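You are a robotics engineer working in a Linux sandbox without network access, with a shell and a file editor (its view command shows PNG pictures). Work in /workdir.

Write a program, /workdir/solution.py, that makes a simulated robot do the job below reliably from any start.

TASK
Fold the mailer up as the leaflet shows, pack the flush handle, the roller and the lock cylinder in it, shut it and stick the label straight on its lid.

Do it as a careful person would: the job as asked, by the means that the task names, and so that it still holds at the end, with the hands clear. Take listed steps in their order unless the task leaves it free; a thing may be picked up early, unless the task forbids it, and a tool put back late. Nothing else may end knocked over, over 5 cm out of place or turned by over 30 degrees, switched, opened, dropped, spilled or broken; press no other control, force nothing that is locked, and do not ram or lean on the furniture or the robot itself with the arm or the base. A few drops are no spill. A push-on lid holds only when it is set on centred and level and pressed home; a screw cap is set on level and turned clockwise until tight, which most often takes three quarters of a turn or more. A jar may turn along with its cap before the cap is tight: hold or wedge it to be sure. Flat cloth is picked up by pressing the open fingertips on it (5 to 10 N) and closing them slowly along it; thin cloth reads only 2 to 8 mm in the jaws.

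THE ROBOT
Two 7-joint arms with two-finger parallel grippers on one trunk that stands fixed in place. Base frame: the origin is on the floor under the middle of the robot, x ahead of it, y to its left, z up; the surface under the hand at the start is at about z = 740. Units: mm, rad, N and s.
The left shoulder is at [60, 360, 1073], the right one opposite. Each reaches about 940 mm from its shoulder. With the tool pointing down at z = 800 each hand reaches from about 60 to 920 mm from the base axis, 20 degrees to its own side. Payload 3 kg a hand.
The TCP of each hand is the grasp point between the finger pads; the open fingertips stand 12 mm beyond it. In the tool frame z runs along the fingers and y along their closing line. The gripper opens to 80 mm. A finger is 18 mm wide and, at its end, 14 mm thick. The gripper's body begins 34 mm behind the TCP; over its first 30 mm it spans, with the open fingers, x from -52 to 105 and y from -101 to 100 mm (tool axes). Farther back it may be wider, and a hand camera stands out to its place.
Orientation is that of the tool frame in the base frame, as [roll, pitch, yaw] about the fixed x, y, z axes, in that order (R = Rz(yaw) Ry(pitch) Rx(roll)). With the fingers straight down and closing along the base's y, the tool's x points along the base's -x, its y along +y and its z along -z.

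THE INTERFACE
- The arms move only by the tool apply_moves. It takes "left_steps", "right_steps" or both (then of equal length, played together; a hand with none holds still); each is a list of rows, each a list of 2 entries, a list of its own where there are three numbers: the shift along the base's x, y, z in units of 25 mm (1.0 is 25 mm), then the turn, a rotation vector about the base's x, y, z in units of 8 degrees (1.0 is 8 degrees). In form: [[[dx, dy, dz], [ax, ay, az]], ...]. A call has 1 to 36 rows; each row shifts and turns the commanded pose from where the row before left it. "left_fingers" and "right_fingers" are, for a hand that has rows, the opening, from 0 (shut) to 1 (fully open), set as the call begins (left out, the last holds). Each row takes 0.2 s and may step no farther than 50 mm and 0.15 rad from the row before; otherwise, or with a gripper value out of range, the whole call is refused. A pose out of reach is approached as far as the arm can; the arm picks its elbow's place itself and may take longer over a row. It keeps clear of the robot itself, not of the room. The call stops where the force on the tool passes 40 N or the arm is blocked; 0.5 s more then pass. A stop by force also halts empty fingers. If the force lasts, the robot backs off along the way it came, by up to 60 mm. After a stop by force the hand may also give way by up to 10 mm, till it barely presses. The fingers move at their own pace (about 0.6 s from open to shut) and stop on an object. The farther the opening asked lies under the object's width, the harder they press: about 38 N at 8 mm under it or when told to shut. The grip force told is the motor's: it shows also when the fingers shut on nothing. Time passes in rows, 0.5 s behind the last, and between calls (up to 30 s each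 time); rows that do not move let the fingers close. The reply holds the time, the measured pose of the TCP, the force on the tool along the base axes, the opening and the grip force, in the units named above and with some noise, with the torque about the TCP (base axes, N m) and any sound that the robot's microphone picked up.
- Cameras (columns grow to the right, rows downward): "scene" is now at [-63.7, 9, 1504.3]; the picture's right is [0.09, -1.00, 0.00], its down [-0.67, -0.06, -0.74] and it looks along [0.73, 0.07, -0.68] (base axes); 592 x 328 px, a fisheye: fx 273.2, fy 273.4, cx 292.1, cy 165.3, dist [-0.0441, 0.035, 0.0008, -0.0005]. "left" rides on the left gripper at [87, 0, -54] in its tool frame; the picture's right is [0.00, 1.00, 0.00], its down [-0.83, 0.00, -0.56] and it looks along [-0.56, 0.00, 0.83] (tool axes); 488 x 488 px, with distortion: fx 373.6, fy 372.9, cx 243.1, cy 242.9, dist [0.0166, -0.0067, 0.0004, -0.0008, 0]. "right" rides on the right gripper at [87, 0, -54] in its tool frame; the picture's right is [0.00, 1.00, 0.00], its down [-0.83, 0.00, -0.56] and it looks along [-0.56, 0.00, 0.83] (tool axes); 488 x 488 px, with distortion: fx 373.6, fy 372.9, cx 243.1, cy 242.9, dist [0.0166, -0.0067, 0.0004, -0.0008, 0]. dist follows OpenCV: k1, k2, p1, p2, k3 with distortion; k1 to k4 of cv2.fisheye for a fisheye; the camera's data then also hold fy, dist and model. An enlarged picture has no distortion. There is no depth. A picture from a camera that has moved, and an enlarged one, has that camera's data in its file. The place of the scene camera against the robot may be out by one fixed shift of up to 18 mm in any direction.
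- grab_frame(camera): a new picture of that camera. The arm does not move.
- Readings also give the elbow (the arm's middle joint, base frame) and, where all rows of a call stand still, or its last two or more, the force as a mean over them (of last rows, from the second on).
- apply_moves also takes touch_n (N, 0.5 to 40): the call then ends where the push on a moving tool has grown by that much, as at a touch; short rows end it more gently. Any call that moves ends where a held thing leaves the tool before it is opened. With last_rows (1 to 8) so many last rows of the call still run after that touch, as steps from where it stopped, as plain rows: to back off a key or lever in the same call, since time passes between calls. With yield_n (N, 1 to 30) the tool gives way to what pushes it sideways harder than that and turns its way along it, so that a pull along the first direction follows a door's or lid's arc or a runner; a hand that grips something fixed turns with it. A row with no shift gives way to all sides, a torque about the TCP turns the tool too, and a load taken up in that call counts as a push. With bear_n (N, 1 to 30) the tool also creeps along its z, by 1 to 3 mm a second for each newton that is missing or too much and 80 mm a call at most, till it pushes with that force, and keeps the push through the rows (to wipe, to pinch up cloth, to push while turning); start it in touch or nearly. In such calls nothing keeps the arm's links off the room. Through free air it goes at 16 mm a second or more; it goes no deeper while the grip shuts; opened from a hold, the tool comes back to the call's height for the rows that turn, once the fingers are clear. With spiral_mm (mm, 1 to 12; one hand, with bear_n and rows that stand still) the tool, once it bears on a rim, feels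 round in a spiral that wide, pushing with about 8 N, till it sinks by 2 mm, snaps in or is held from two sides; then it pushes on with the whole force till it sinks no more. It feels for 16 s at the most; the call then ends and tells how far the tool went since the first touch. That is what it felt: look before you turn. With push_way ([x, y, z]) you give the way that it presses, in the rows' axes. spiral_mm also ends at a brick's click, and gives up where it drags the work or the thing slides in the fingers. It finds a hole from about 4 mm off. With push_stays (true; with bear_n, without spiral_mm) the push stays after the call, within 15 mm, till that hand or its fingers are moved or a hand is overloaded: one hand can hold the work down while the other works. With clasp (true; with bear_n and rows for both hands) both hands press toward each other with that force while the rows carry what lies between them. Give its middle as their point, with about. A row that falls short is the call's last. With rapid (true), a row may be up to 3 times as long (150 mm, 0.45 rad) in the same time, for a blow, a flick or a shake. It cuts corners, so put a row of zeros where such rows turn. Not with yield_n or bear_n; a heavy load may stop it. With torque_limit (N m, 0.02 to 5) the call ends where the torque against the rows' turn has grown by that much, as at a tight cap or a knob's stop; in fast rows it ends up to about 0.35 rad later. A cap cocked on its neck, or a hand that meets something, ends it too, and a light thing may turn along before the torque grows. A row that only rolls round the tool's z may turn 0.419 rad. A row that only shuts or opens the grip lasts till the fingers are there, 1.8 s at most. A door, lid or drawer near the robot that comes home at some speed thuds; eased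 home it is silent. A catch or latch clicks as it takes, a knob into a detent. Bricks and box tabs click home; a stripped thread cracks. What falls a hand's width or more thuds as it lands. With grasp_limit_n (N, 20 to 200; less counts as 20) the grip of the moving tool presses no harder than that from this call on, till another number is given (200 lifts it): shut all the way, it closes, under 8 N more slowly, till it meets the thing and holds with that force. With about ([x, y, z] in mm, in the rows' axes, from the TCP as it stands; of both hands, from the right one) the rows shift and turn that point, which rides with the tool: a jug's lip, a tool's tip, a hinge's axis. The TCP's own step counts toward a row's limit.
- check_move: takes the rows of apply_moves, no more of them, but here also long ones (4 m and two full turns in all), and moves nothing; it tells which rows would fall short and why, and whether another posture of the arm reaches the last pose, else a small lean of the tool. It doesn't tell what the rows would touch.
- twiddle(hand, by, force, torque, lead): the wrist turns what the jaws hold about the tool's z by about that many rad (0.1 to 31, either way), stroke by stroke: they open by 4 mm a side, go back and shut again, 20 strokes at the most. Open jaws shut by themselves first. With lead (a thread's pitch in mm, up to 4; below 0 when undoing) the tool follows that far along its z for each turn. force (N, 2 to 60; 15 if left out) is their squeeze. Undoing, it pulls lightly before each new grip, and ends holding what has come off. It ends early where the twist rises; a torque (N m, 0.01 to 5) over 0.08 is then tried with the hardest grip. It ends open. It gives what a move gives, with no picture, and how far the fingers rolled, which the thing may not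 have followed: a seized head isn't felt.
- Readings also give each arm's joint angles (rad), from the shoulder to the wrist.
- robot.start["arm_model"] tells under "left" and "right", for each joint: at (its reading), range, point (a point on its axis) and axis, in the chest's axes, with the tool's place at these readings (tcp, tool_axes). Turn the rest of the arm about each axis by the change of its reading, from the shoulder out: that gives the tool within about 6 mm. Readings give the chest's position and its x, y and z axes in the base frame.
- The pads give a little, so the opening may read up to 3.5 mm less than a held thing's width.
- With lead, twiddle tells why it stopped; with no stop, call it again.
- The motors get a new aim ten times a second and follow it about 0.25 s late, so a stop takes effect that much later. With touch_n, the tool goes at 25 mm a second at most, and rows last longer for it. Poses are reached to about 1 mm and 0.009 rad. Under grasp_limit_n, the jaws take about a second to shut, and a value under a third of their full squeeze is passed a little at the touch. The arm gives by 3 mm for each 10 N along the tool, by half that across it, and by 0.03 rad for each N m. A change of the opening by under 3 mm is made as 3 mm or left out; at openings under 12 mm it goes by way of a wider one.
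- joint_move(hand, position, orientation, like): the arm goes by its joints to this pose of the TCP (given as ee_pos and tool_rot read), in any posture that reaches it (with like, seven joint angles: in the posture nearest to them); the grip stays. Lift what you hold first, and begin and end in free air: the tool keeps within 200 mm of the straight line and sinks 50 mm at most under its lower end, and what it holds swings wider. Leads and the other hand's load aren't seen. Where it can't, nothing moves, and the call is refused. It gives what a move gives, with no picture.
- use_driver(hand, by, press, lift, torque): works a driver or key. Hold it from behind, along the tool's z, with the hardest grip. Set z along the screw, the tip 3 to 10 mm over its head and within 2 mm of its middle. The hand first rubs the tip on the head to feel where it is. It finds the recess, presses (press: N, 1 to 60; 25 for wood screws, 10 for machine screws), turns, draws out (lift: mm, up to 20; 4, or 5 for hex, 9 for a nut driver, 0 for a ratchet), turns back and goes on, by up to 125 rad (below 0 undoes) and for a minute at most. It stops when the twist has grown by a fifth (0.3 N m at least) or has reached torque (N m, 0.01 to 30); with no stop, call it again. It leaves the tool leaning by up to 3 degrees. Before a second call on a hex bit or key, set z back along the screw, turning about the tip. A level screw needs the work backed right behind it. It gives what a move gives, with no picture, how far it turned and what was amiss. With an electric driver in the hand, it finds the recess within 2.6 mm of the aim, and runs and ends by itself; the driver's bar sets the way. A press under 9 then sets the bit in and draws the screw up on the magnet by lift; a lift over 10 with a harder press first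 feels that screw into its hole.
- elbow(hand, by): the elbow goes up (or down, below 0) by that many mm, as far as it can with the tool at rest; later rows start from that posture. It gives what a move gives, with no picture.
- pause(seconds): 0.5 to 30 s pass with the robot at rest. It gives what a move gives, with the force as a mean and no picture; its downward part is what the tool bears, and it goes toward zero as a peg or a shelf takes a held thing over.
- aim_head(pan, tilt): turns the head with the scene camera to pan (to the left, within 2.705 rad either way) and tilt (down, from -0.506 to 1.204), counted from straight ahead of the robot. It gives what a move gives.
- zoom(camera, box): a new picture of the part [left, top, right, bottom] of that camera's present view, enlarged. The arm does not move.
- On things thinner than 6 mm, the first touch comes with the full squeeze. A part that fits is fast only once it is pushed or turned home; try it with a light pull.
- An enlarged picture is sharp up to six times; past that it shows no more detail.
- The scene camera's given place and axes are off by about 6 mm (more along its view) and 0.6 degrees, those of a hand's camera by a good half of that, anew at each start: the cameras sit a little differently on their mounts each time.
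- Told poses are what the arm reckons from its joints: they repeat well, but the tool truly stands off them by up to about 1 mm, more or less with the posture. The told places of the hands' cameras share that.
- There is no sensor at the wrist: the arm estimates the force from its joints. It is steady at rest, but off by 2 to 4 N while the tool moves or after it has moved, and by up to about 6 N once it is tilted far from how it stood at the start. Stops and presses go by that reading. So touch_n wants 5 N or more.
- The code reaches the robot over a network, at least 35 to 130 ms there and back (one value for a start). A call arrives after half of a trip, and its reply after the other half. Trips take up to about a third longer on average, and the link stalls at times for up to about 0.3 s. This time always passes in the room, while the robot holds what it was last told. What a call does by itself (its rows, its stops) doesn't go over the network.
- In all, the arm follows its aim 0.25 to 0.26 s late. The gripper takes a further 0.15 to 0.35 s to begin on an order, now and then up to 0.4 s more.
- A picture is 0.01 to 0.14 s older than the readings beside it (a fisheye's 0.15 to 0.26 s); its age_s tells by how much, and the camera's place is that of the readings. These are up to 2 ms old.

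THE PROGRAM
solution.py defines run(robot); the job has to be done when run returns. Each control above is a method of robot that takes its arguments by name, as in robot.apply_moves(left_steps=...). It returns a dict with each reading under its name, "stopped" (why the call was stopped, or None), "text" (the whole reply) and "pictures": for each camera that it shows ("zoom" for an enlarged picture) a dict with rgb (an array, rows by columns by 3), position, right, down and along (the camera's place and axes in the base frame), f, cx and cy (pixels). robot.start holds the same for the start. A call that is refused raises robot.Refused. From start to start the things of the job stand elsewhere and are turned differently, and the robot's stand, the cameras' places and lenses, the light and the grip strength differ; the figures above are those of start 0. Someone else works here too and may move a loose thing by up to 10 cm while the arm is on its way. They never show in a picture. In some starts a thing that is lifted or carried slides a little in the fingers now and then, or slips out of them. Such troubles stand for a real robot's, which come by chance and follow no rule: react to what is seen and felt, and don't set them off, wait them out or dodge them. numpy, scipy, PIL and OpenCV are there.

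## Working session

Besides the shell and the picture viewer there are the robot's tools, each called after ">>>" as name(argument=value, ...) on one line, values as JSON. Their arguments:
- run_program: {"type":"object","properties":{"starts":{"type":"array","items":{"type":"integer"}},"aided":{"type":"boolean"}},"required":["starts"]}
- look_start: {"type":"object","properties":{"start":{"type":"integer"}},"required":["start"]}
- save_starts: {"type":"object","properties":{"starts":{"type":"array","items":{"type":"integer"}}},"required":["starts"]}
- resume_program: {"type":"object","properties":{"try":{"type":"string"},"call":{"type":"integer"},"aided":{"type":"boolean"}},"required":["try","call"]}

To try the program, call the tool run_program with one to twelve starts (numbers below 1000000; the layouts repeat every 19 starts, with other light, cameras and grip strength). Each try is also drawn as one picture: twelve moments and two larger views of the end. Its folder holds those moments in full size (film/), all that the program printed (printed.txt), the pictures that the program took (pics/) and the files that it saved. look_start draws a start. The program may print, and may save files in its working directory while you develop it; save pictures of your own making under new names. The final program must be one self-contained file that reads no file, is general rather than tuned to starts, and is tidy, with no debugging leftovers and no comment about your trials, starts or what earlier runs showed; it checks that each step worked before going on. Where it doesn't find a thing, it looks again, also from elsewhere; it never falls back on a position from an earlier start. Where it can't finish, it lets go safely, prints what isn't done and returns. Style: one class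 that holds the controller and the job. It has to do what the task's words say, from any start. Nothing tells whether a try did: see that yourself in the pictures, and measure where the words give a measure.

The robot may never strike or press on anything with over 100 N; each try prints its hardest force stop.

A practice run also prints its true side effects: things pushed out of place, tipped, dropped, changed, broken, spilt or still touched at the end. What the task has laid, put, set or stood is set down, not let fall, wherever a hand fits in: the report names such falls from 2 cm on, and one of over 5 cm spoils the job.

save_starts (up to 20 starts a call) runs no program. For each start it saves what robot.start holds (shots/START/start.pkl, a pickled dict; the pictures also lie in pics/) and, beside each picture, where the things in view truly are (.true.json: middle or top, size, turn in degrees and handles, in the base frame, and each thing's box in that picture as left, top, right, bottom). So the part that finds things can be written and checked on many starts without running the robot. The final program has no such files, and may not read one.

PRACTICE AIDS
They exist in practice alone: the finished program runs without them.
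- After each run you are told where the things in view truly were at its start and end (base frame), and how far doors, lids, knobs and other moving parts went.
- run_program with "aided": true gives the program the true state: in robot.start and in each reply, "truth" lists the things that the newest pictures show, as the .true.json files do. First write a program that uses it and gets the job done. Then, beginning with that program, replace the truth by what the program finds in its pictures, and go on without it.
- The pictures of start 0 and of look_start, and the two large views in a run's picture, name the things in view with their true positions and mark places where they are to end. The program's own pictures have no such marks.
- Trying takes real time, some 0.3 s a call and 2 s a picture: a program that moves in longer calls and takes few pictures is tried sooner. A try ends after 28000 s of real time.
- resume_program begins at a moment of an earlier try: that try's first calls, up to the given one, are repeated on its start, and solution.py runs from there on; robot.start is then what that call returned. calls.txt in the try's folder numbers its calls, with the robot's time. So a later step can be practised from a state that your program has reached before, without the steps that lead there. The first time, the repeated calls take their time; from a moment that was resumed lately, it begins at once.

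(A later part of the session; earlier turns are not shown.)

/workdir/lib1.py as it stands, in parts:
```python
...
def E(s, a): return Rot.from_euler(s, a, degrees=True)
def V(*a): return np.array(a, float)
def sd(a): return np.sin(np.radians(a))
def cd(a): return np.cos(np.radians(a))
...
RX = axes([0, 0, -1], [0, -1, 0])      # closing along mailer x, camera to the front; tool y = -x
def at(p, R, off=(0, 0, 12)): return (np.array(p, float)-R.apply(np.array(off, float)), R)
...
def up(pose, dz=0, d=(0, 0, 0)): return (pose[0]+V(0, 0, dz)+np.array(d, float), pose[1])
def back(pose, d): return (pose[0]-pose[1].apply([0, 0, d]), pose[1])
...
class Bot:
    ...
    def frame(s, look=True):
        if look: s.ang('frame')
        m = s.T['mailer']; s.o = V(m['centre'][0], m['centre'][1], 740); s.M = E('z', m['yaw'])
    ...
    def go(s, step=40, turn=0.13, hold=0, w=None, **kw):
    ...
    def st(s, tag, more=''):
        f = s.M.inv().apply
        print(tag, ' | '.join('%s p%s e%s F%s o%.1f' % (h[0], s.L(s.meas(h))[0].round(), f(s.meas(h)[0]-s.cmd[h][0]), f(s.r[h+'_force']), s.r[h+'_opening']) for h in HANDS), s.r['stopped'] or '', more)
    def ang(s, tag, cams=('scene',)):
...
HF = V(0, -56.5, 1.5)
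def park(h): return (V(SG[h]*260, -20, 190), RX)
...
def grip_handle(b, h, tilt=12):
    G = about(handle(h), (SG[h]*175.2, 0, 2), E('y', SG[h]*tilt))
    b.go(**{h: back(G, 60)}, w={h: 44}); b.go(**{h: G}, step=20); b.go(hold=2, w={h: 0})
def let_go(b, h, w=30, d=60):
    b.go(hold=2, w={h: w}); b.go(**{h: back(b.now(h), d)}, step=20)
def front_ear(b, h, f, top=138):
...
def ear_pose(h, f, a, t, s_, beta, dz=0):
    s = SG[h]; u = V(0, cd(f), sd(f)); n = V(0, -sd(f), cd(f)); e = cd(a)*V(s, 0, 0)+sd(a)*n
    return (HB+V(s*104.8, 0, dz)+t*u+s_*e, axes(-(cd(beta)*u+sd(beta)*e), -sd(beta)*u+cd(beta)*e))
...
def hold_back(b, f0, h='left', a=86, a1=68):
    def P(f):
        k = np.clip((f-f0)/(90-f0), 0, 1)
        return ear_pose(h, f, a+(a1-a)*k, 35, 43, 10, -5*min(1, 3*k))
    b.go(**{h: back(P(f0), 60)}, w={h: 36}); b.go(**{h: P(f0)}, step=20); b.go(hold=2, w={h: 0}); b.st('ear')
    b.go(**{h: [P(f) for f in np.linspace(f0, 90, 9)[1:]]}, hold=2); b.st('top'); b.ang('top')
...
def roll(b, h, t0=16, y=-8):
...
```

View /workdir/runs/041_start10/film.png

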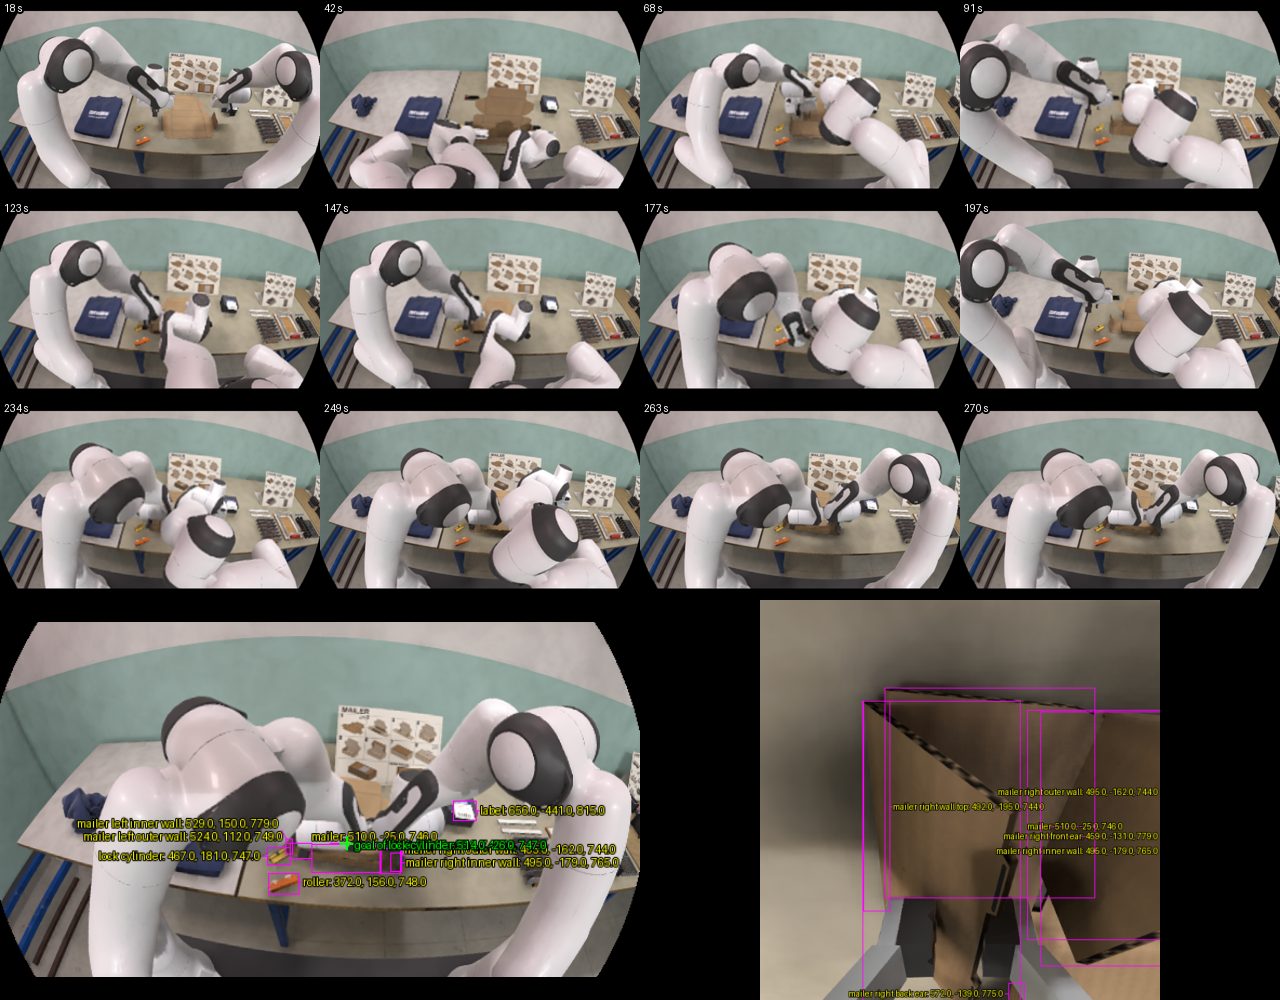

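View /workdir/v/lay.png

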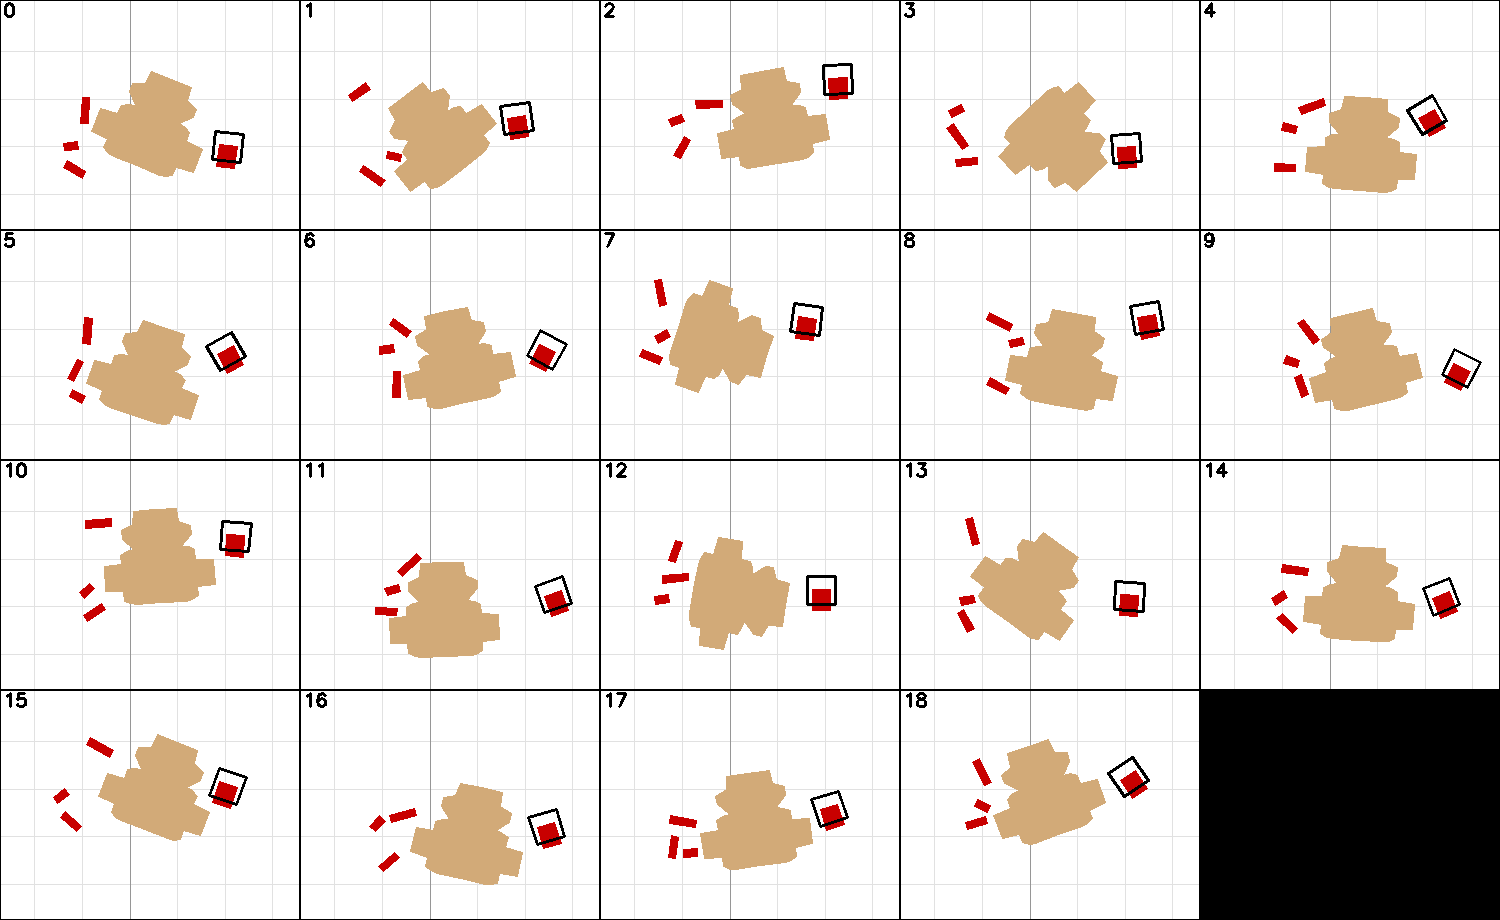

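```bash
cd /workdir; cat runs/041_start10/printed.txt; ls v pics | head -80
```

```text
  [1] frame: Linner=74 Ltop=4 Rfe=80 Rinner=82 Lbe=87 Rtop=5 front=74 Rbe=87 
ear l p[-144.  -67.   39.] e[-0.  0.  0.] F[-0.  -0.6  0. ] o2.5 | r p[184.   1.  41.] e[-0.1  0.6 -0.4] F[-1.3 -1.  -1.1] o2.5  
top l p[-75. -42.  47.] e[0.6 0.3 0.5] F[3.2 2.4 0.3] o2.5 | r p[183.   1.  40.] e[-1.2  0.6 -0.6] F[-5.5 -2.  -2. ] o2.8  
  [14] top: Rinner=74 Lfe=138 Rtop=4 Router=-1 front=74 Rfe=80 Ltop=4 Linner=74 Rbe=87 @[-0. -1.  2.] yaw+0.0 tilt0
  [21] frame: Rinner=74 Rtop=4 Rfe=80 Rbe=87 Linner=74 Ltop=4 front=74 Lfe=80 @[ 1. -0.  2.] yaw+0.0 tilt0
ear l p[-108.   84.   39.] e[-0.8  0.1 -0.5] F[-0.1  1.2  1. ] o2.5 | r p[259. -20. 190.] e[-0.9  0.4 -0.4] F[ 0.6 -0.7  0.9] o44.0  
top l p[-108.   38.   45.] e[-0.5 -0.7  2.1] F[-1.6 -1.3  4.5] o2.5 | r p[259. -20. 190.] e[-0.7  0.1 -0.3] F[-0.3 -1.  -0.4] o44.0  
  [27] top: Lbe=85 Lfe=80 Linner=74 Ltop=4 back=55 front=74 Rinner=74 @[ 1. -2.  1.] yaw+1.0 tilt0
  [32] frame: Linner=74 Rinner=74 Ltop=4 Rtop=4 Lfe=80 Rfe=80 Rbe=86 Lbe=86 front=74 @[-1.  4. 28.] yaw+0.0 tilt27
outer l p[-178.    0.   41.] e[-2.9  0.1 -0.6] F[-6.7 -1.6  0.5] o2.5 | r p[162.   1.  81.] e[1.7 0.6 0.3] F[ 5.8  1.3 -0.3] o2.5  
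  [40] outer: Linner=84 Rinner=59 Ltop=6 Rtop=6 Louter=4 Router=23 Lfe=80 Rfe=80 Lbe=86 Rbe=86 @[-5. -1. 16.] yaw+0.0 tilt10
  [47] frame: Linner=82 Lfe=79 Ltop=6 Lbe=86 Rinner=70 front=74 Rtop=6 Rfe=80 Router=8 @[-1.  5. 25.] yaw+0.0 tilt24
ear l p[-108.   42.   55.] e[-0.2  1.   0. ] F[-1.5  0.9  0.4] o0.0 | r p[260. -25. 190.] e[-1.  -0.2 -0.5] F[ 0.4 -0.6  0.6] o50.2  
top l p[-122.   17.   32.] e[-0.8 -0.   0. ] F[-1.2  0.2  1. ] o0.0 | r p[260. -25. 190.] e[-1.  -0.2 -0.5] F[-0.5  0.  -1. ] o50.2  
  [52] top: Lfe=79 Lbe=86 Linner=80 Ltop=3 back=24 front=74 Rinner=70 @[-1. -3.  5.] yaw-1.0 tilt4
in l p[-122.   17.   32.] e[-0.6 -0.   0.1] F[-0.6 -1.2  1.1] o0.0 | r p[158.  -8.  45.] e[-0.3 -0.4 -0.4] F[-1.4  0.9  0.8] o80.0  
  [55] in: Rinner=72 Rtop=6 Router=7 Lfe=79 Linner=79 Lbe=86 Ltop=4 Rfe=80 Rbe=86 @[-2. -2.  2.] yaw-2.0 tilt1
75 l p[-122.   17.   32.] e[-0.6 -0.   0.2] F[-1.6  0.2  0. ] o0.0 | r p[98. -8. 86.] e[-1.3 -0.3 -0.2] F[-0.6  2.5  1.1] o80.0  
  [57] 75: Rinner=96 Lfe=79 Rfe=80 Lbe=86 Router=9 Rtop=7 Ltop=5 Linner=83 Rbe=86 @[-39.   2.   7.] yaw-5.0 tilt6
90 l p[-122.   17.   32.] e[-0.6 -0.   0.4] F[-1.5  0.6  1.3] o0.0 | r p[95. -8. 78.] e[-1.4 -0.3 -0.2] F[-2.6  1.2  1.6] o52.1  
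  [60] 90: Rinner=110 Lfe=79 Rfe=80 Router=11 Rtop=9 Lbe=86 Rbe=86 Ltop=5 Linner=84 @[-40.   1.   8.] yaw-5.0 tilt6
down l p[-121.   17.   32.] e[-0.4 -0.1  0.4] F[-0.3 -0.5  1. ] o0.0 | r p[84. -8. 54.] e[-0.7  0.5 -0.1] F[1.4 1.7 1. ] o52.1  
  [62] down: Rinner=122 Rfe=80 Router=4 Lfe=79 Rtop=9 Lbe=86 Rbe=86 Ltop=5 Linner=84 @[-41.   0.   8.] yaw-6.0 tilt6
14 l p[-122.   16.   33.] e[-1.  -0.3  1.2] F[ 0.5 -2.4  3.3] o0.0 | r p[101.  -9.  42.] e[-1.8 -0.5  3.6] F[-0.1 -0.1 10.8] o17.7  
  [67] 14: Rinner=136 Rtop=1 Lfe=79 Rfe=80 Lbe=86 Rbe=86 Ltop=5 Linner=80 @[-38.   1.   6.] yaw-6.0 tilt4
shut l p[-122.   17.   33.] e[-1.1 -0.   1.7] F[ 0.5 -2.6  4.6] o0.0 | r p[104.  -8.  44.] e[-1.1  0.2  5.9] F[ 1.5 -3.2 15.7] o14.6  
  [69] shut: Rinner=134 Lfe=79 Rfe=80 Lbe=86 Rbe=86 Ltop=5 Linner=79 @[-38.   2.   6.] yaw-6.0 tilt3
pics:

v:
a.png
b.png
c.png
lay.png
m0.png
m1.png
m2.png
```

```bash
cd /workdir; cat >> lib1.py <<'EOF'
def handle_at(h, t, psi, r=40.5, lean=0, y=0):
    s = SG[h]
    x = 108.3+59*cd(t)+6.9*cd(t+6)+r*cd(psi); z = 1.5+59*sd(t)+6.9*sd(t+6)+r*sd(psi)
    return (V(s*x, y, z), E('y', s*(90-psi))*E('x', -lean)*RX)
def lift_outer(b, h, psi0=78, top=50, psi1=102):
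    def P(t): return up(handle_at(h, t, psi0+(psi1-psi0)*t/top), d=(-SG[h]*2*min(1, t/15), 0, 0))
    b.go(**{h: [P(t) for t in np.linspace(0, top, 9)[1:]]}, hold=20); b.st('outer'); b.ang('outer')
    b.go(**{h: [handle_at(h, t, psi1) for t in np.linspace(top, 27, 4)[1:]]})
    let_go(b, h, 50, 60)
EOF
cat > exp.py <<'EOF'
def main(b):
    b.frame()
    h = 'left'; a = 86
    def P(f): return ear_pose(h, f, a, 27, 38, 44, -1.5*min(1, f/20))
    b.go(**{h: back(P(0), 70)}, w={h: 36}); b.go(**{h: P(0)}, step=20); b.go(hold=2, w={h: 0}); b.st('ear')
    b.go(**{h: [P(f) for f in np.linspace(0, 58, 9)[1:]]}, hold=40); b.st('top'); b.ang('top')
    b.go(**{h: [P(f) for f in np.linspace(58, 33, 5)[1:]]})
    let_go(b, h, 30, 70); b.ang('rest')
    hold_back(b, 29)
    lift_outer(b, 'right'); b.ang('rest')
    roll(b, 'right', 25)
EOF
cat lib1.py exp.py > solution.py
```

```text
(no output)
```

>>> resume_program(try="runs/041_start10", call=81, aided=true)

```text
start 10: the program ran to its end; ended at 258 s after 39 calls; force stops 0; side effects: sp box left dust is still touched; sp box left back ear is still touched; sp box right side is still touched; sp box right inner is still touched; picture: runs/042_start10/film.png
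truly, at the start (base frame, mm): mailer middle [531.0, -124.0, 741.0], turned -86.0 degrees; flush handle middle [750.0, 133.0, 748.0], turned 94.0 degrees; mailer inside top [535.0, -124.0, 743.0], turned -86.0 degrees; roller middle [375.0, 151.0, 748.0], turned 123.0 degrees; lock cylinder middle [467.0, 181.0, 747.0], turned -46.0 degrees; label middle [656.0, -441.0, 815.0], turned -95.0 degrees; mailer right outer wall middle [541.0, -262.0, 741.0], turned to -0.0 degrees (shut 90.0, open 0.0); mailer right front ear middle [456.0, -259.0, 741.0], turned to -0.0 degrees (shut 90.0, open 0.0); mailer right wall top middle [543.0, -295.0, 741.0], turned to 0.0 degrees (shut 90.0, open 0.0); mailer front wall middle [446.0, -130.0, 741.0], turned to 0.0 degrees (shut 90.0, open 0.0); mailer right inner wall middle [545.0, -327.0, 741.0], turned to 0.0 degrees (shut 90.0, open 0.0); mailer right back ear middle [625.0, -248.0, 741.0], turned to 0.0 degrees (shut 90.0, open 0.0); mailer back wall middle [617.0, -118.0, 741.0], turned to -0.0 degrees (shut 90.0, open 0.0); mailer right lid wing middle [710.0, -231.0, 741.0], turned to 0.0 degrees (shut 90.0, open 0.0); mailer lid middle [701.0, -113.0, 741.0], turned to -0.0 degrees (shut 90.0, open 0.0); mailer left front ear middle [438.0, 0.0, 741.0], turned to -0.0 degrees (shut 90.0, open 0.0)
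truly, at the end (base frame, mm): mailer middle [495.0, -75.0, 743.0], turned -90.0 degrees; mailer inside top [499.0, -75.0, 745.0], turned -90.0 degrees; roller middle [372.0, 156.0, 748.0], turned 122.0 degrees; lock cylinder middle [467.0, 181.0, 747.0], turned -46.0 degrees; label middle [656.0, -441.0, 815.0], turned -95.0 degrees; mailer right inner wall middle [496.0, -164.0, 785.0], turned to 119.2 degrees (shut 90.0, open 0.0); mailer right outer wall middle [496.0, -182.0, 775.0], turned to 89.9 degrees (shut 90.0, open 0.0); mailer left back ear middle [531.0, 41.0, 771.0], turned to 66.0 degrees (shut 90.0, open 0.0); mailer right wall top middle [496.0, -180.0, 807.0], turned to 30.1 degrees (shut 90.0, open 0.0); mailer right front ear middle [456.0, -179.0, 779.0], turned to 89.5 degrees (shut 90.0, open 0.0); mailer left outer wall middle [495.0, 63.0, 742.0], turned to 1.1 degrees (shut 90.0, open 0.0); mailer left inner wall middle [495.0, 105.0, 770.0], turned to 74.5 degrees (shut 90.0, open 0.0); mailer left front ear middle [455.0, 35.0, 775.0], turned to 79.5 degrees (shut 90.0, open 0.0); mailer left wall top middle [495.0, 96.0, 742.0], turned to 3.6 degrees (shut 90.0, open 0.0); mailer left lid wing middle [562.0, 46.0, 855.0], turned to -6.1 degrees (shut 90.0, open 0.0); mailer front wall middle [431.0, -74.0, 772.0], turned to 74.4 degrees (shut 90.0, open 0.0)
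truly, parts that move: mailer right outer wall turns from 90 (shut) to 0 (open) degrees: -0 at the start, -1 to 90.2 on the way, 89.9 at the end; mailer right front ear turns from 90 (shut) to 0 (open) degrees: -0 at the start, -0 to 89.7 on the way, 89.5 at the end; mailer right wall top turns from 90 (shut) to 0 (open) degrees: 0 at the start, -47.1 to 30.1 on the way, 30.1 at the end; mailer front wall turns from 90 (shut) to 0 (open) degrees: 0 at the start, 0 to 74.4 on the way, 74.4 at the end; mailer right inner wall turns from 90 (shut) to 0 (open) degrees: 0 at the start, 0 to 129.1 on the way, 119.2 at the end; mailer right back ear turns from 90 (shut) to 0 (open) degrees: 0 at the start, 0 to 89.7 on the way, 89.6 at the end; mailer back wall turns from 90 (shut) to 0 (open) degrees: -0 at the start, -0 to 25.6 on the way, 25.6 at the end; mailer right lid wing turns from 90 (shut) to 0 (open) degrees: 0 at the start, 0 to 0.4 on the way, 0.3 at the end
182.   0.  41.] e[-0.  -0.4  0.1] F[ 3.4  0.1 -0.6] o2.8  
  [7] top: Rinner=74 Lbe=86 Rtop=5 Lfe=80 Rfe=80 Linner=74 Ltop=4 Rbe=86 @[-0. -2.  1.] yaw+0.0 tilt0
  [11] rest: Rinner=73 Rtop=5 Lbe=86 Rfe=80 Rbe=86 Linner=74 Lfe=80 Ltop=4 @[-1. -1.  2.] yaw+0.0 tilt0
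ear l p[-108.   66.   55.] e[-0.7 -0.2 -0.6] F[-0.5  1.4 -0.5] o2.5 | r p[181.   0.  41.] e[-0.3 -0.1  0.1] F[-1.6  0.   0.4] o2.5  
top l p[-121.   18.   36.] e[0.1 1.7 4.4] F[-3.3  2.5 10.3] o2.8 | r p[182.   0.  41.] e[ 0.1 -0.2  0.1] F[ 0.9  0.1 -0.3] o2.5  
  [16] top: Rinner=74 Lbe=69 Rtop=5 Lfe=80 Linner=74 Ltop=4 Rbe=86 Rfe=80 Lwing=-4 @[0. 1. 1.] yaw+0.0 tilt0
outer l p[-121.   18.   36.] e[0.1 1.1 4.4] F[-3.6  1.7  9.5] o2.8 | r p[140.  -0.  92.] e[-0.2 -0.2  0.3] F[ 4.2 -0.3  0.3] o2.5  
  [18] outer: Rinner=47 Lbe=69 Rtop=4 Lfe=80 Linner=74 Ltop=4 Router=52 Rbe=86 Rfe=80 @[0. 0. 1.] yaw-1.0 tilt0
  [22] rest: Lbe=69 Lfe=80 Linner=74 Ltop=4 Rinner=70 Lwing=-4 Rtop=4 Rfe=80 Rbe=86 @[0. 0. 1.] yaw+0.0 tilt0
in l p[-120.   18.   36.] e[0.4 0.9 4.2] F[-2.3  1.1  9.1] o2.8 | r p[158.  -8.  45.] e[-0.4 -0.  -0.1] F[-1.3  0.4  0.2] o80.0  
  [25] in: Rinner=72 Rtop=5 Lbe=69 Router=25 Lfe=80 Rfe=80 Linner=74 Ltop=4 Rbe=86 Lwing=-4 @[0. 0. 1.] yaw-1.0 tilt0
75 l p[-120.   18.   36.] e[0.5 0.9 4.1] F[-1.7  2.   8.2] o2.8 | r p[99. -8. 86.] e[ 0.1 -0.3 -0.3] F[-0.5 -0.5  0.4] o80.0  
  [27] 75: Rinner=75 Lbe=70 Rtop=6 Router=74 Lfe=80 Linner=74 Rfe=84 Ltop=4 Rbe=88 @[-0. -1.  1.] yaw-1.0 tilt0
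90 l p[-121.   18.   36.] e[-0.4  1.3  4. ] F[-4.1  2.8  9.2] o2.8 | r p[100.  -8.  80.] e[ 3.3 -0.3  2.1] F[ 5.3 -3.5  7.8] o57.4  
  [30] 90: Rinner=120 Lbe=70 Rtop=-47 Router=81 Rfe=86 Lfe=80 Rbe=88 Linner=74 Ltop=4 @[-2. -1.  1.] yaw-1.0 tilt0
down l p[-121.   18.   35.] e[0.2 0.9 3.9] F[-3.4  2.2 10.5] o2.8 | r p[85. -7. 55.] e[0.3 0.8 0.8] F[3.9 1.  2.5] o52.7  
  [32] down: Rinner=124 Lbe=70 Rtop=-10 Router=88 Rfe=89 Rbe=89 Lfe=80 Linner=74 Ltop=4 Lwing=-5 @[-1. -1.  1.] yaw-1.0 tilt0
14 l p[-114.   15.   36.] e[ 6.5 -1.9  4.1] F[10.9 -5.3  5.2] o2.8 | r p[98. -7. 37.] e[-4.7  1.3 -0.6] F[-10.8   4.6  -0.9] o42.2  
  [37] 14: Rinner=123 Lbe=65 Router=90 Rtop=14 Rfe=90 Rbe=90 Linner=74 Lfe=80 Ltop=4 Lwing=-6 @[10. -3.  2.] yaw+0.0 tilt0
shut l p[-115.   15.   35.] e[ 5.5 -1.4  3.9] F[ 8.  -4.3  6.1] o2.8 | r p[102.  -7.  39.] e[-2.7  1.4  1.1] F[-6.5  2.5  0.6] o31.3  
  [39] shut: Rinner=119 Router=90 Lbe=66 Rtop=30 Rfe=90 Rbe=90 Louter=1 Linner=74 Lfe=80 Ltop=4 Lwing=-6 @[ 9. -3.  3.] yaw+0.0 tilt1
```

```bash
cd /workdir; python3 -c "
from PIL import Image
im=Image.open('runs/042_start10/film.png'); im.crop((0,600,1280,1000)).save('v/a.png')"; tail -42 runs/042_start10/calls.txt | grep -n grab
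```

```text
4:82 193.7 s grab_frame
10:88 210.5 s grab_frame
14:92 215.4 s grab_frame
19:97 224.5 s grab_frame
21:99 231.8 s grab_frame
25:103 236.5 s grab_frame
28:106 240.4 s grab_frame
30:108 243.5 s grab_frame
33:111 246.6 s grab_frame
35:113 251.1 s grab_frame
40:118 255.9 s grab_frame
42:120 258.2 s grab_frame
```

View /workdir/v/a.png

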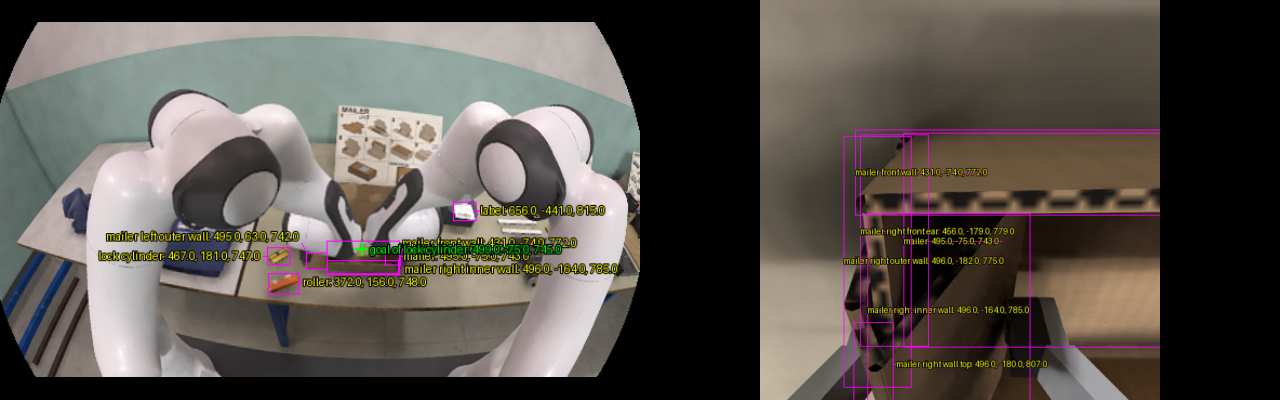

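```bash
cd /workdir; cat > exp.py <<'EOF'
def main(b):
    b.o = V(498, -64, 740); b.M = E('z', -90); b.strict = False
    b.cmd['left'] = up(b.cmd['left'], -4)
    for i in range(4):
        b.go(hold=5, w={'right': 0}); b.st('shut', b.r['right_finger_force']); b.ang('shut', ('scene', 'right'))
    r = b.robot.grab_frame(camera='left')
EOF
cat lib1.py exp.py > solution.py
```

```text
(no output)
```

>>> resume_program(try="runs/042_start10", call=120, aided=true)

```text
start 10: the program ran to its end; ended at 267 s after 13 calls; force stops 0; side effects: sp box left dust is still touched; sp box left back ear is still touched; sp box right side is still touched; sp box right inner is still touched; picture: runs/043_start10/film.png
truly, at the start (base frame, mm): mailer middle [531.0, -124.0, 741.0], turned -86.0 degrees; flush handle middle [750.0, 133.0, 748.0], turned 94.0 degrees; mailer inside top [535.0, -124.0, 743.0], turned -86.0 degrees; roller middle [375.0, 151.0, 748.0], turned 123.0 degrees; lock cylinder middle [467.0, 181.0, 747.0], turned -46.0 degrees; label middle [656.0, -441.0, 815.0], turned -95.0 degrees; mailer right outer wall middle [541.0, -262.0, 741.0], turned to -0.0 degrees (shut 90.0, open 0.0); mailer right front ear middle [456.0, -259.0, 741.0], turned to -0.0 degrees (shut 90.0, open 0.0); mailer right wall top middle [543.0, -295.0, 741.0], turned to 0.0 degrees (shut 90.0, open 0.0); mailer front wall middle [446.0, -130.0, 741.0], turned to 0.0 degrees (shut 90.0, open 0.0); mailer right inner wall middle [545.0, -327.0, 741.0], turned to 0.0 degrees (shut 90.0, open 0.0); mailer right back ear middle [625.0, -248.0, 741.0], turned to 0.0 degrees (shut 90.0, open 0.0); mailer back wall middle [617.0, -118.0,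 741.0], turned to -0.0 degrees (shut 90.0, open 0.0); mailer right lid wing middle [710.0, -231.0, 741.0], turned to 0.0 degrees (shut 90.0, open 0.0); mailer lid middle [701.0, -113.0, 741.0], turned to -0.0 degrees (shut 90.0, open 0.0); mailer left front ear middle [438.0, 0.0, 741.0], turned to -0.0 degrees (shut 90.0, open 0.0)
truly, at the end (base frame, mm): mailer middle [496.0, -67.0, 743.0], turned -91.0 degrees; flush handle middle [750.0, 133.0, 748.0], turned 94.0 degrees; mailer inside top [500.0, -67.0, 744.0], turned -91.0 degrees; roller middle [372.0, 156.0, 748.0], turned 122.0 degrees; lock cylinder middle [467.0, 181.0, 747.0], turned -46.0 degrees; label middle [656.0, -441.0, 815.0], turned -95.0 degrees; mailer right inner wall middle [495.0, -169.0, 777.0], turned to 123.4 degrees (shut 90.0, open 0.0); mailer right outer wall middle [495.0, -175.0, 773.0], turned to 90.5 degrees (shut 90.0, open 0.0); mailer left back ear middle [533.0, 46.0, 771.0], turned to 69.0 degrees (shut 90.0, open 0.0); mailer right wall top middle [495.0, -172.0, 805.0], turned to 55.0 degrees (shut 90.0, open 0.0); mailer right front ear middle [458.0, -171.0, 776.0], turned to 90.0 degrees (shut 90.0, open 0.0); mailer left outer wall middle [498.0, 71.0, 742.0], turned to 1.1 degrees (shut 90.0, open 0.0); mailer left front ear middle [460.0, 43.0, 774.0], turned to 79.5 degrees (shut 90.0, open 0.0); mailer left inner wall middle [499.0, 112.0, 771.0], turned to 74.5 degrees (shut 90.0, open 0.0); mailer left wall top middle [499.0, 103.0, 742.0], turned to 3.6 degrees (shut 90.0, open 0.0); mailer front wall middle [434.0, -66.0, 772.0], turned to 79.2 degrees (shut 90.0, open 0.0)
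truly, parts that move: mailer right outer wall turns from 90 (shut) to 0 (open) degrees: -0 at the start, -0 to 90.5 on the way, 90.5 at the end; mailer right front ear turns from 90 (shut) to 0 (open) degrees: -0 at the start, -0 to 90 on the way, 90 at the end; mailer right wall top turns from 90 (shut) to 0 (open) degrees: 0 at the start, -47.1 to 55 on the way, 55 at the end; mailer front wall turns from 90 (shut) to 0 (open) degrees: 0 at the start, 0 to 79.2 on the way, 79.2 at the end; mailer right inner wall turns from 90 (shut) to 0 (open) degrees: 0 at the start, 0 to 129.1 on the way, 123.4 at the end; mailer right back ear turns from 90 (shut) to 0 (open) degrees: 0 at the start, 0 to 90 on the way, 90 at the end; mailer back wall turns from 90 (shut) to 0 (open) degrees: -0 at the start, -0 to 25.6 on the way, 25.6 at the end; mailer right lid wing turns from 90 (shut) to 0 (open) degrees: 0 at the start, 0 to 0.4 on the way, 0.3 at the end
shut l p[-114.   15.   35.] e[-1.1  0.3  3.9] F[ 6.5 -4.1  7.1] o2.8 | r p[105.  -8.  38.] e[ 0.9 -0.9 -1. ] F[-2.9  2.7  1.2] o26.0  27.7
  [3] shut: Rinner=117 Router=90 Lbe=67 Rtop=38 Rfe=90 Rbe=90 Louter=1 Lfe=80 Linner=74 Ltop=4 Lwing=-6 @[ 9. -3.  3.] yaw+0.0 tilt1
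shut l p[-116.   16.   35.] e[-2.9  1.   3.7] F[ 1.7 -2.7  7. ] o2.5 | r p[106.  -8.  38.] e[ 2.4 -1.3 -1.2] F[-1.8  2.2  0.5] o17.1  29.3
  [6] shut: Rinner=120 Router=90 Lbe=68 Rtop=47 Rfe=90 Louter=1 Lfe=80 Linner=74 Ltop=4 Lwing=-5 Rbe=90 @[ 6. -2.  3.] yaw-1.0 tilt1
shut l p[-117.   16.   35.] e[-3.3  1.2  3.6] F[ 1.  -2.5  7. ] o2.8 | r p[107.  -8.  38.] e[ 2.8 -1.3 -1.2] F[0.5 1.9 0.5] o15.5  24.2
  [9] shut: Rinner=119 Router=90 Lbe=68 Rtop=50 Rfe=90 Rbe=90 Louter=1 Lfe=80 Linner=74 Ltop=4 @[ 5. -2.  3.] yaw-1.0 tilt1
shut l p[-118.   17.   35.] e[-4.6  1.8  3.8] F[-1.9 -0.2  8.4] o2.8 | r p[108.  -8.  37.] e[ 3.6 -0.8 -1.8] F[2.8 1.  1.3] o9.0  34.7
  [12] shut: Rinner=124 Router=90 Lbe=69 Rtop=55 Rfe=90 Rbe=90 Louter=1 Lfe=80 Linner=74 Ltop=4 Lwing=-5 @[ 3. -2.  3.] yaw-1.0 tilt1
```

```bash
cd /workdir; cat > exp.py <<'EOF'
def main(b):
    b.o = V(498, -64, 740); b.M = E('z', -90); b.strict = False
    b.cmd['left'] = up(b.cmd['left'], -4)
    b.go(hold=5, w={'right': 0}); b.st('shut', b.r['right_finger_force']); b.ang('shut', ('scene', 'right'))
    b.go(hold=5, w={'right': 13}); b.st('open', b.r['right_finger_force']); b.ang('open', ('scene', 'right'))
    for z in (32, 28, 25, 22):
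        b.go(right=(V(105, -8, z), RX), step=3, hold=5); b.st('z%d' % z); b.ang('z', ('scene', 'right'))
        if b.r['right_force'][2] > 18: break
    b.go(hold=5, w={'right': 0}); b.st('shut', b.r['right_finger_force']); b.ang('shut', ('scene', 'right'))
    b.go(right=(V(105, -8, 36), RX), hold=2, w={'right': 30}); b.st('up'); b.ang('up', ('scene', 'right'))
EOF
cat lib1.py exp.py > solution.py
```

```text
(no output)
```

>>> resume_program(try="runs/043_start10", call=132, aided=true)

```text
start 10: the program ran to its end; ended at 284 s after 24 calls; force stops 0; side effects: sp box left dust is still touched; sp box left back ear is still touched; sp box right inner is still touched; picture: runs/044_start10/film.png
truly, at the start (base frame, mm): mailer middle [531.0, -124.0, 741.0], turned -86.0 degrees; flush handle middle [750.0, 133.0, 748.0], turned 94.0 degrees; mailer inside top [535.0, -124.0, 743.0], turned -86.0 degrees; roller middle [375.0, 151.0, 748.0], turned 123.0 degrees; lock cylinder middle [467.0, 181.0, 747.0], turned -46.0 degrees; label middle [656.0, -441.0, 815.0], turned -95.0 degrees; mailer right outer wall middle [541.0, -262.0, 741.0], turned to -0.0 degrees (shut 90.0, open 0.0); mailer right front ear middle [456.0, -259.0, 741.0], turned to -0.0 degrees (shut 90.0, open 0.0); mailer right wall top middle [543.0, -295.0, 741.0], turned to 0.0 degrees (shut 90.0, open 0.0); mailer front wall middle [446.0, -130.0, 741.0], turned to 0.0 degrees (shut 90.0, open 0.0); mailer right inner wall middle [545.0, -327.0, 741.0], turned to 0.0 degrees (shut 90.0, open 0.0); mailer right back ear middle [625.0, -248.0, 741.0], turned to 0.0 degrees (shut 90.0, open 0.0); mailer back wall middle [617.0, -118.0, 741.0], turned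 to -0.0 degrees (shut 90.0, open 0.0); mailer right lid wing middle [710.0, -231.0, 741.0], turned to 0.0 degrees (shut 90.0, open 0.0); mailer lid middle [701.0, -113.0, 741.0], turned to -0.0 degrees (shut 90.0, open 0.0); mailer left front ear middle [438.0, 0.0, 741.0], turned to -0.0 degrees (shut 90.0, open 0.0)
truly, at the end (base frame, mm): mailer middle [497.0, -67.0, 741.0], turned -91.0 degrees; flush handle middle [750.0, 133.0, 748.0], turned 94.0 degrees; mailer inside top [501.0, -67.0, 743.0], turned -91.0 degrees; roller middle [372.0, 156.0, 748.0], turned 122.0 degrees; lock cylinder middle [467.0, 181.0, 747.0], turned -46.0 degrees; label middle [656.0, -441.0, 815.0], turned -95.0 degrees; mailer right inner wall middle [496.0, -160.0, 778.0], turned to 115.5 degrees (shut 90.0, open 0.0); mailer right outer wall middle [495.0, -175.0, 771.0], turned to 89.5 degrees (shut 90.0, open 0.0); mailer left back ear middle [533.0, 47.0, 771.0], turned to 69.0 degrees (shut 90.0, open 0.0); mailer right wall top middle [495.0, -173.0, 803.0], turned to 43.6 degrees (shut 90.0, open 0.0); mailer right front ear middle [459.0, -171.0, 773.0], turned to 89.4 degrees (shut 90.0, open 0.0); mailer right back ear middle [528.0, -172.0, 771.0], turned to 89.5 degrees (shut 90.0, open 0.0); mailer left outer wall middle [499.0, 71.0, 742.0], turned to 1.0 degrees (shut 90.0, open 0.0); mailer left front ear middle [462.0, 43.0, 773.0], turned to 79.5 degrees (shut 90.0, open 0.0); mailer left inner wall middle [499.0, 113.0, 772.0], turned to 74.5 degrees (shut 90.0, open 0.0); mailer left wall top middle [499.0, 104.0, 743.0], turned to 3.6 degrees (shut 90.0, open 0.0)
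truly, parts that move: mailer right outer wall turns from 90 (shut) to 0 (open) degrees: -0 at the start, -0 to 90.5 on the way, 89.5 at the end; mailer right front ear turns from 90 (shut) to 0 (open) degrees: -0 at the start, -0 to 90.1 on the way, 89.4 at the end; mailer right wall top turns from 90 (shut) to 0 (open) degrees: 0 at the start, 0 to 58.7 on the way, 43.6 at the end; mailer front wall turns from 90 (shut) to 0 (open) degrees: 0 at the start, 0 to 81.6 on the way, 81 at the end; mailer right inner wall turns from 90 (shut) to 0 (open) degrees: 0 at the start, 0 to 123.6 on the way, 115.5 at the end; mailer right back ear turns from 90 (shut) to 0 (open) degrees: 0 at the start, 0 to 90 on the way, 89.5 at the end; mailer back wall turns from 90 (shut) to 0 (open) degrees: -0 at the start, -0 to -0 on the way, -0 at the end; mailer right lid wing turns from 90 (shut) to 0 (open) degrees: 0 at the start, 0 to 0 on the way, 0 at the end
shut l p[-118.   17.   35.] e[-0.1  0.   4. ] F[-2.1 -0.1  8.4] o2.8 | r p[108.  -8.  37.] e[ 0.   0.  -0.1] F[2.5 1.1 1.4] o8.7  34.3
  [3] shut: Rinner=123 Router=90 Lbe=69 Rtop=56 Rfe=90 Louter=1 Lfe=80 Linner=74 Ltop=4 front=80 @[ 3. -2.  3.] yaw-1.0 tilt1
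open l p[-118.   17.   35.] e[ 0.5 -0.2  3.9] F[0.6 0.7 7.2] o2.8 | r p[107.  -8.  38.] e[-1.  -0.1  0.9] F[-1.2  1.5  1. ] o13.6  3.0
  [6] open: Rinner=122 Router=90 Lbe=69 Rtop=50 Rfe=90 Louter=1 Lfe=80 Linner=74 Ltop=4 front=80 @[ 4. -1.  1.] yaw-1.0 tilt0
z32 l p[-118.   17.   35.] e[ 0.4 -0.2  3.8] F[0.6 0.9 7.3] o2.8 | r p[106.  -7.  35.] e[1.4 0.6 3. ] F[4.9 3.2 5.2] o13.9  
  [9] z: Rinner=122 Router=90 Lbe=69 Rtop=50 Rfe=90 Louter=1 Lfe=80 Linner=74 Ltop=4 front=81 @[ 4. -1.  1.] yaw-1.0 tilt0
z28 l p[-118.   17.   35.] e[ 0.4 -0.2  3.8] F[-0.5  0.1  8.3] o2.8 | r p[106.  -7.  32.] e[1.3 0.9 3.7] F[3.7 3.3 5.3] o13.9  
  [12] z: Router=90 Rinner=122 Lbe=69 Rtop=51 Rfe=90 Louter=1 Lfe=80 Linner=74 Ltop=4 front=81 @[ 4. -1.  1.] yaw-1.0 tilt0
z25 l p[-118.   17.   35.] e[ 0.3 -0.2  3.8] F[0.9 1.9 5.2] o2.8 | r p[106.  -7.  32.] e[1.2 0.9 6.5] F[ 5.8 -0.7 15.9] o13.9  
  [15] z: Router=90 Rinner=120 Lbe=69 Rtop=52 Rfe=90 Louter=1 Lfe=80 Linner=74 Ltop=4 front=81 Rbe=90 @[ 4. -1.  1.] yaw-1.0 tilt0
z22 l p[-118.   17.   35.] e[ 0.3 -0.2  3.7] F[0.6 1.8 5.6] o2.8 | r p[106.  -7.  31.] e[1.  1.1 9.3] F[ 6.2 -2.9 22.1] o14.3  
  [18] z: Rinner=118 Router=90 Lbe=69 Rfe=90 Rtop=55 Rbe=90 Louter=1 Lfe=80 Linner=74 Ltop=4 front=81 @[ 4. -1.  1.] yaw-1.0 tilt0
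shut l p[-118.   17.   35.] e[-0.3 -0.2  3.7] F[-1.3  0.5  6.8] o2.8 | r p[108.  -7.  31.] e[2.5 1.1 9. ] F[ 9.7 -3.7 20.6] o8.7  34.5
  [21] shut: Router=90 Rinner=121 Lbe=69 Rfe=90 Rtop=59 Louter=1 Lfe=80 Linner=74 Ltop=4 front=82 @[ 3. -1.  1.] yaw-1.0 tilt0
up l p[-118.   17.   35.] e[-0.4 -0.2  3.6] F[-1.2 -0.1  7.1] o2.5 | r p[104.  -8.  37.] e[-1.3 -0.1  1. ] F[-0.7  1.8 -0.2] o29.8  
  [24] up: Rinner=116 Router=90 Lbe=69 Rtop=44 Rfe=89 Louter=1 Lfe=80 Linner=74 Ltop=4 front=81 Rbe=90 @[ 3. -1.  1.] yaw-1.0 tilt0
```

```bash
cd /workdir; cat runs/040_start10/printed.txt | cut -c1-170; tail -22 runs/040_start10/solution.py; grep grab runs/040_start10/calls.txt | tr '\n' ';'
```

```text
  [1] frame: Rinner=82 Linner=82 Rtop=6 Ltop=6 Louter=1 
rock l p[-173.  -91.   92.] e[ 3.  -1.   6.8] F[ 5.1  1.4 22. ] o2.5 | r p[176. -89.  89.] e[0.2 0.4 2.9] F[-1.1  0.6  6. ] o2.5  
  [10] rock: Linner=88 Rinner=88 Ltop=4 Rtop=5 Router=-4 Louter=-2 @[  1. -57.  60.] yaw+0.0 tilt83
  [14] frame: Rinner=82 Linner=82 Rtop=5 Ltop=4 @[ 1. -2.  2.] yaw+0.0 tilt0
  [23] frame: Lbe=87 Rbe=87 Rinner=82 Linner=82 Rtop=5 Ltop=4 @[-1. -1.  2.] yaw+0.0 tilt0
hook l p[-260.  -21.  189.] e[ 0.1 -0.6 -0.7] F[-0.5 -0.5 -2. ] o39.7 | r p[ 34. -86.  44.] e[-0.5  0.6 -0.1] F[1.5 1.4 2.6] o2.5  
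  [27] hook: front=53 Rinner=82 Rtop=5 Linner=82 Rbe=87 @[1. 3. 1.] yaw+0.0 tilt0
top l p[-260.  -21.  189.] e[ 0.1 -0.6 -0.7] F[-0.9  0.4  0.3] o39.7 | r p[ 35. -24.  46.] e[0.  1.7 1.6] F[0.  0.3 3.3] o2.5  
  [32] top: front=126 Rbe=87 Rinner=82 Rtop=5 Lbe=87 @[1. 2. 1.] yaw+0.0 tilt0
  [36] frame: front=74 Linner=82 Rinner=82 Rtop=5 Ltop=4 Rbe=87 @[ 0. 10.  2.] yaw+0.0 tilt0
ear l p[-184.   -1.   41.] e[ 0.  -0.8 -0.2] F[-2.5  1.2 -0.4] o2.5 | r p[145. -65.  37.] e[ 1.2  2.5 -1.6] F[0.5 0.9 0.1] o2.5  
top l p[-182.   -1.   41.] e[ 1.5 -1.3  0. ] F[ 4.5 -1.5  0.1] o2.8 | r p[ 75. -40.  45.] e[-0.7  2.2 -0.9] F[-3.   1.9 -0.3] o2.5  
  [46] top: Linner=75 Rfe=138 Ltop=4 Louter=-2 front=74 Rinner=82 Rtop=5 Lbe=87 Rbe=87 @[ 1. -0.  2.] yaw+0.0 tilt0
  [50] ear: Linner=74 Ltop=4 Rfe=80 Rinner=82 Lbe=87 Rtop=5 front=74 Rbe=87 @[-1.  1.  2.] yaw+0.0 tilt0
    b.go(**{h: P(76, 70)}, step=20)
def grip_handle(b, h, tilt=12):
    G = about(handle(h), (SG[h]*175.2, 0, 2), E('y', SG[h]*tilt))
    b.go(**{h: back(G, 60)}, w={h: 44}); b.go(**{h: G}, step=20); b.go(hold=2, w={h: 0})
def let_go(b, h, w=30, d=60):
    b.go(hold=2, w={h: w}); b.go(**{h: back(b.now(h), d)}, step=20)
def front_ear(b, h, f, top=138):
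    s = SG[h]; u = V(0, -cd(f), sd(f)); n = V(0, sd(f), cd(f))
    def P(a, out=0):
        e = cd(a)*V(s, 0, 0)+sd(a)*n
        return at(HF+V(s*104.8, 0, 0)+39*e+(27+out)*u, axes(-u, -e))
    b.go(**{h: P(0, 75)}, w={h: 36}); b.go(**{h: P(0)}, step=20); b.go(hold=2, w={h: 0}); b.st('ear')
    b.go(**{h: [P(a) for a in np.linspace(0, top, 20)[1:]]}, hold=60); b.st('top'); b.ang('top')
    b.go(**{h: [P(a) for a in np.linspace(top, 80, 9)[1:]]})
    let_go(b, h, 24, 70)
def main(b):
    b.frame()
    rock(b, 85, to=(490, -65, -90)); b.frame()
    squeeze(b, 104.8, 51.2, 76, 143, w=40, tilt=15, lean=22); b.frame()
    front_wall(b); b.frame()
    grip_handle(b, 'left')
    front_ear(b, 'right', b.T['mailer front wall']['now']); b.ang('ear')
5 7.8 s grab_frame;7 9.9 s grab_frame;9 11.7 s grab_frame;11 14.8 s grab_frame;13 18.1 s grab_frame;14 18.2 s grab_frame;23 42.5 s grab_frame;27 50.0 s grab_frame;36 75.8 s grab_frame;40 83.5 s grab_frame;45 112.3 s grab_frame;49 118.0 s grab_frame;59 148.9 s grab_frame;63 154.1 s grab_frame;
```

```bash
cd /workdir; cat >> lib1.py <<'EOF'
def push_front(b, h='right', top=156, lean=20):
    o = OTHER[h]; R = E('x', lean)*RX
    def H(z): return at((0, 205, z), RX)
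    def P(f, out=0, dz=0):
        u = V(0, -cd(f), sd(f)); n = V(0, sd(f), cd(f)); m = V(0, cd(lean), sd(lean)); a = V(0, sd(lean), -cd(lean))
        c = HF+58.5*u-1.5*n-4*m+10*a if f < 90-lean else HF+48.5*u-5.5*n
        return at(c-out*m+V(0, 0, dz), R, (-5, 0, 8))
    b.go(**{o: H(110), h: P(46, 14, 90)}, w={o: 50, h: 50})
    b.go(**{o: H(14), h: P(46, 14)}, step=25); b.go(**{o: H(-3)}, step=4, hold=1); b.st('hold')
    b.go(**{h: [P(f) for f in np.linspace(46, 100, 10)]}, step=6); b.st('100')
    b.go(**{h: [P(f) for f in np.linspace(100, top, 10)[1:]]}, step=6, hold=100); b.st('top'); b.ang('top')
    b.go(**{h: [P(f) for f in np.linspace(top, 85, 8)[1:]]+[P(85, 6, 50)]}, step=12)
    b.go(**{o: H(110)}, step=20)
def back_wall(b, h='left', a=86):
    def P(f): return ear_pose(h, f, a, 27, 38, 44, -1.5*min(1, f/20))
    b.go(**{h: back(P(0), 70)}, w={h: 36}); b.go(**{h: P(0)}, step=20); b.go(hold=2, w={h: 0})
    b.go(**{h: [P(f) for f in np.linspace(0, 58, 9)[1:]]}, hold=40)
    b.go(**{h: [P(f) for f in np.linspace(58, 33, 5)[1:]]})
    let_go(b, h, 30, 70)
    hold_back(b, 29)
def roll(b, h, t0=25, y=-8):
    s = SG[h]
    def O(x, z, tilt, w): return at((s*x, y, z), E('y', s*tilt)*RX, (0, -s*w/2, 12))
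    T = 38
    def A(t, w=80):
        if t < 90-T: return O(108.3+66*cd(t)+2*cd(T)-10*sd(T), 1.5+66*sd(t)-2*sd(T)-10*cd(T), T, w)
        r = 56-5*(t-52)/38
        return O(108.3+r*cd(t)+1.5*sd(t), 1.5+r*sd(t)-1.5*cd(t), T, w)
    s0 = O(182, 11, T, 80)
    b.go(**{h: back(up(s0, 10), 70)}, w={h: 80}); b.go(**{h: [back(up(s0, 5), 20), s0]}, step=15)
    b.go(**{h: [A(t) for t in np.linspace(t0+2, 90, 12)]}, step=8); b.st('90'); b.ang('90')
    b.go(**{h: [O(109.8, 52, 15, 80), O(109.8, 44, 2, 80)]}, step=6, turn=0.08); b.st('down'); b.ang('down')
    b.go(**{h: [O(109.8, 36, 0, 80), O(109.8, 28, 0, 80)]}, step=6, turn=0.08); b.st('down'); b.ang('down')
    for w in (64, 50, 38, 28, 20, 13):
        b.go(**{h: O(109.8, 28, 0, w)}, w={h: w}, hold=5); b.st('w%d' % w); b.ang('w')
    b.go(**{h: O(109.8, 28, 0, 10)}, w={h: 0}, hold=8); b.st('shut'); b.ang('shut')
EOF
cat > exp.py <<'EOF'
def main(b):
    b.frame()
    push_front(b); b.go(left=park('left'), right=park('right')); b.frame()
    f = b.T['mailer front wall']['now']
    grip_handle(b, 'left'); front_ear(b, 'right', f); b.go(right=park('right'))
    let_go(b, 'left', 44); b.frame()
    grip_handle(b, 'right'); front_ear(b, 'left', f); b.frame()
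    back_wall(b)
    lift_outer(b, 'right'); b.ang('rest')
    roll(b, 'right', 25)
EOF
cat lib1.py exp.py > solution.py
```

```text
(no output)
```

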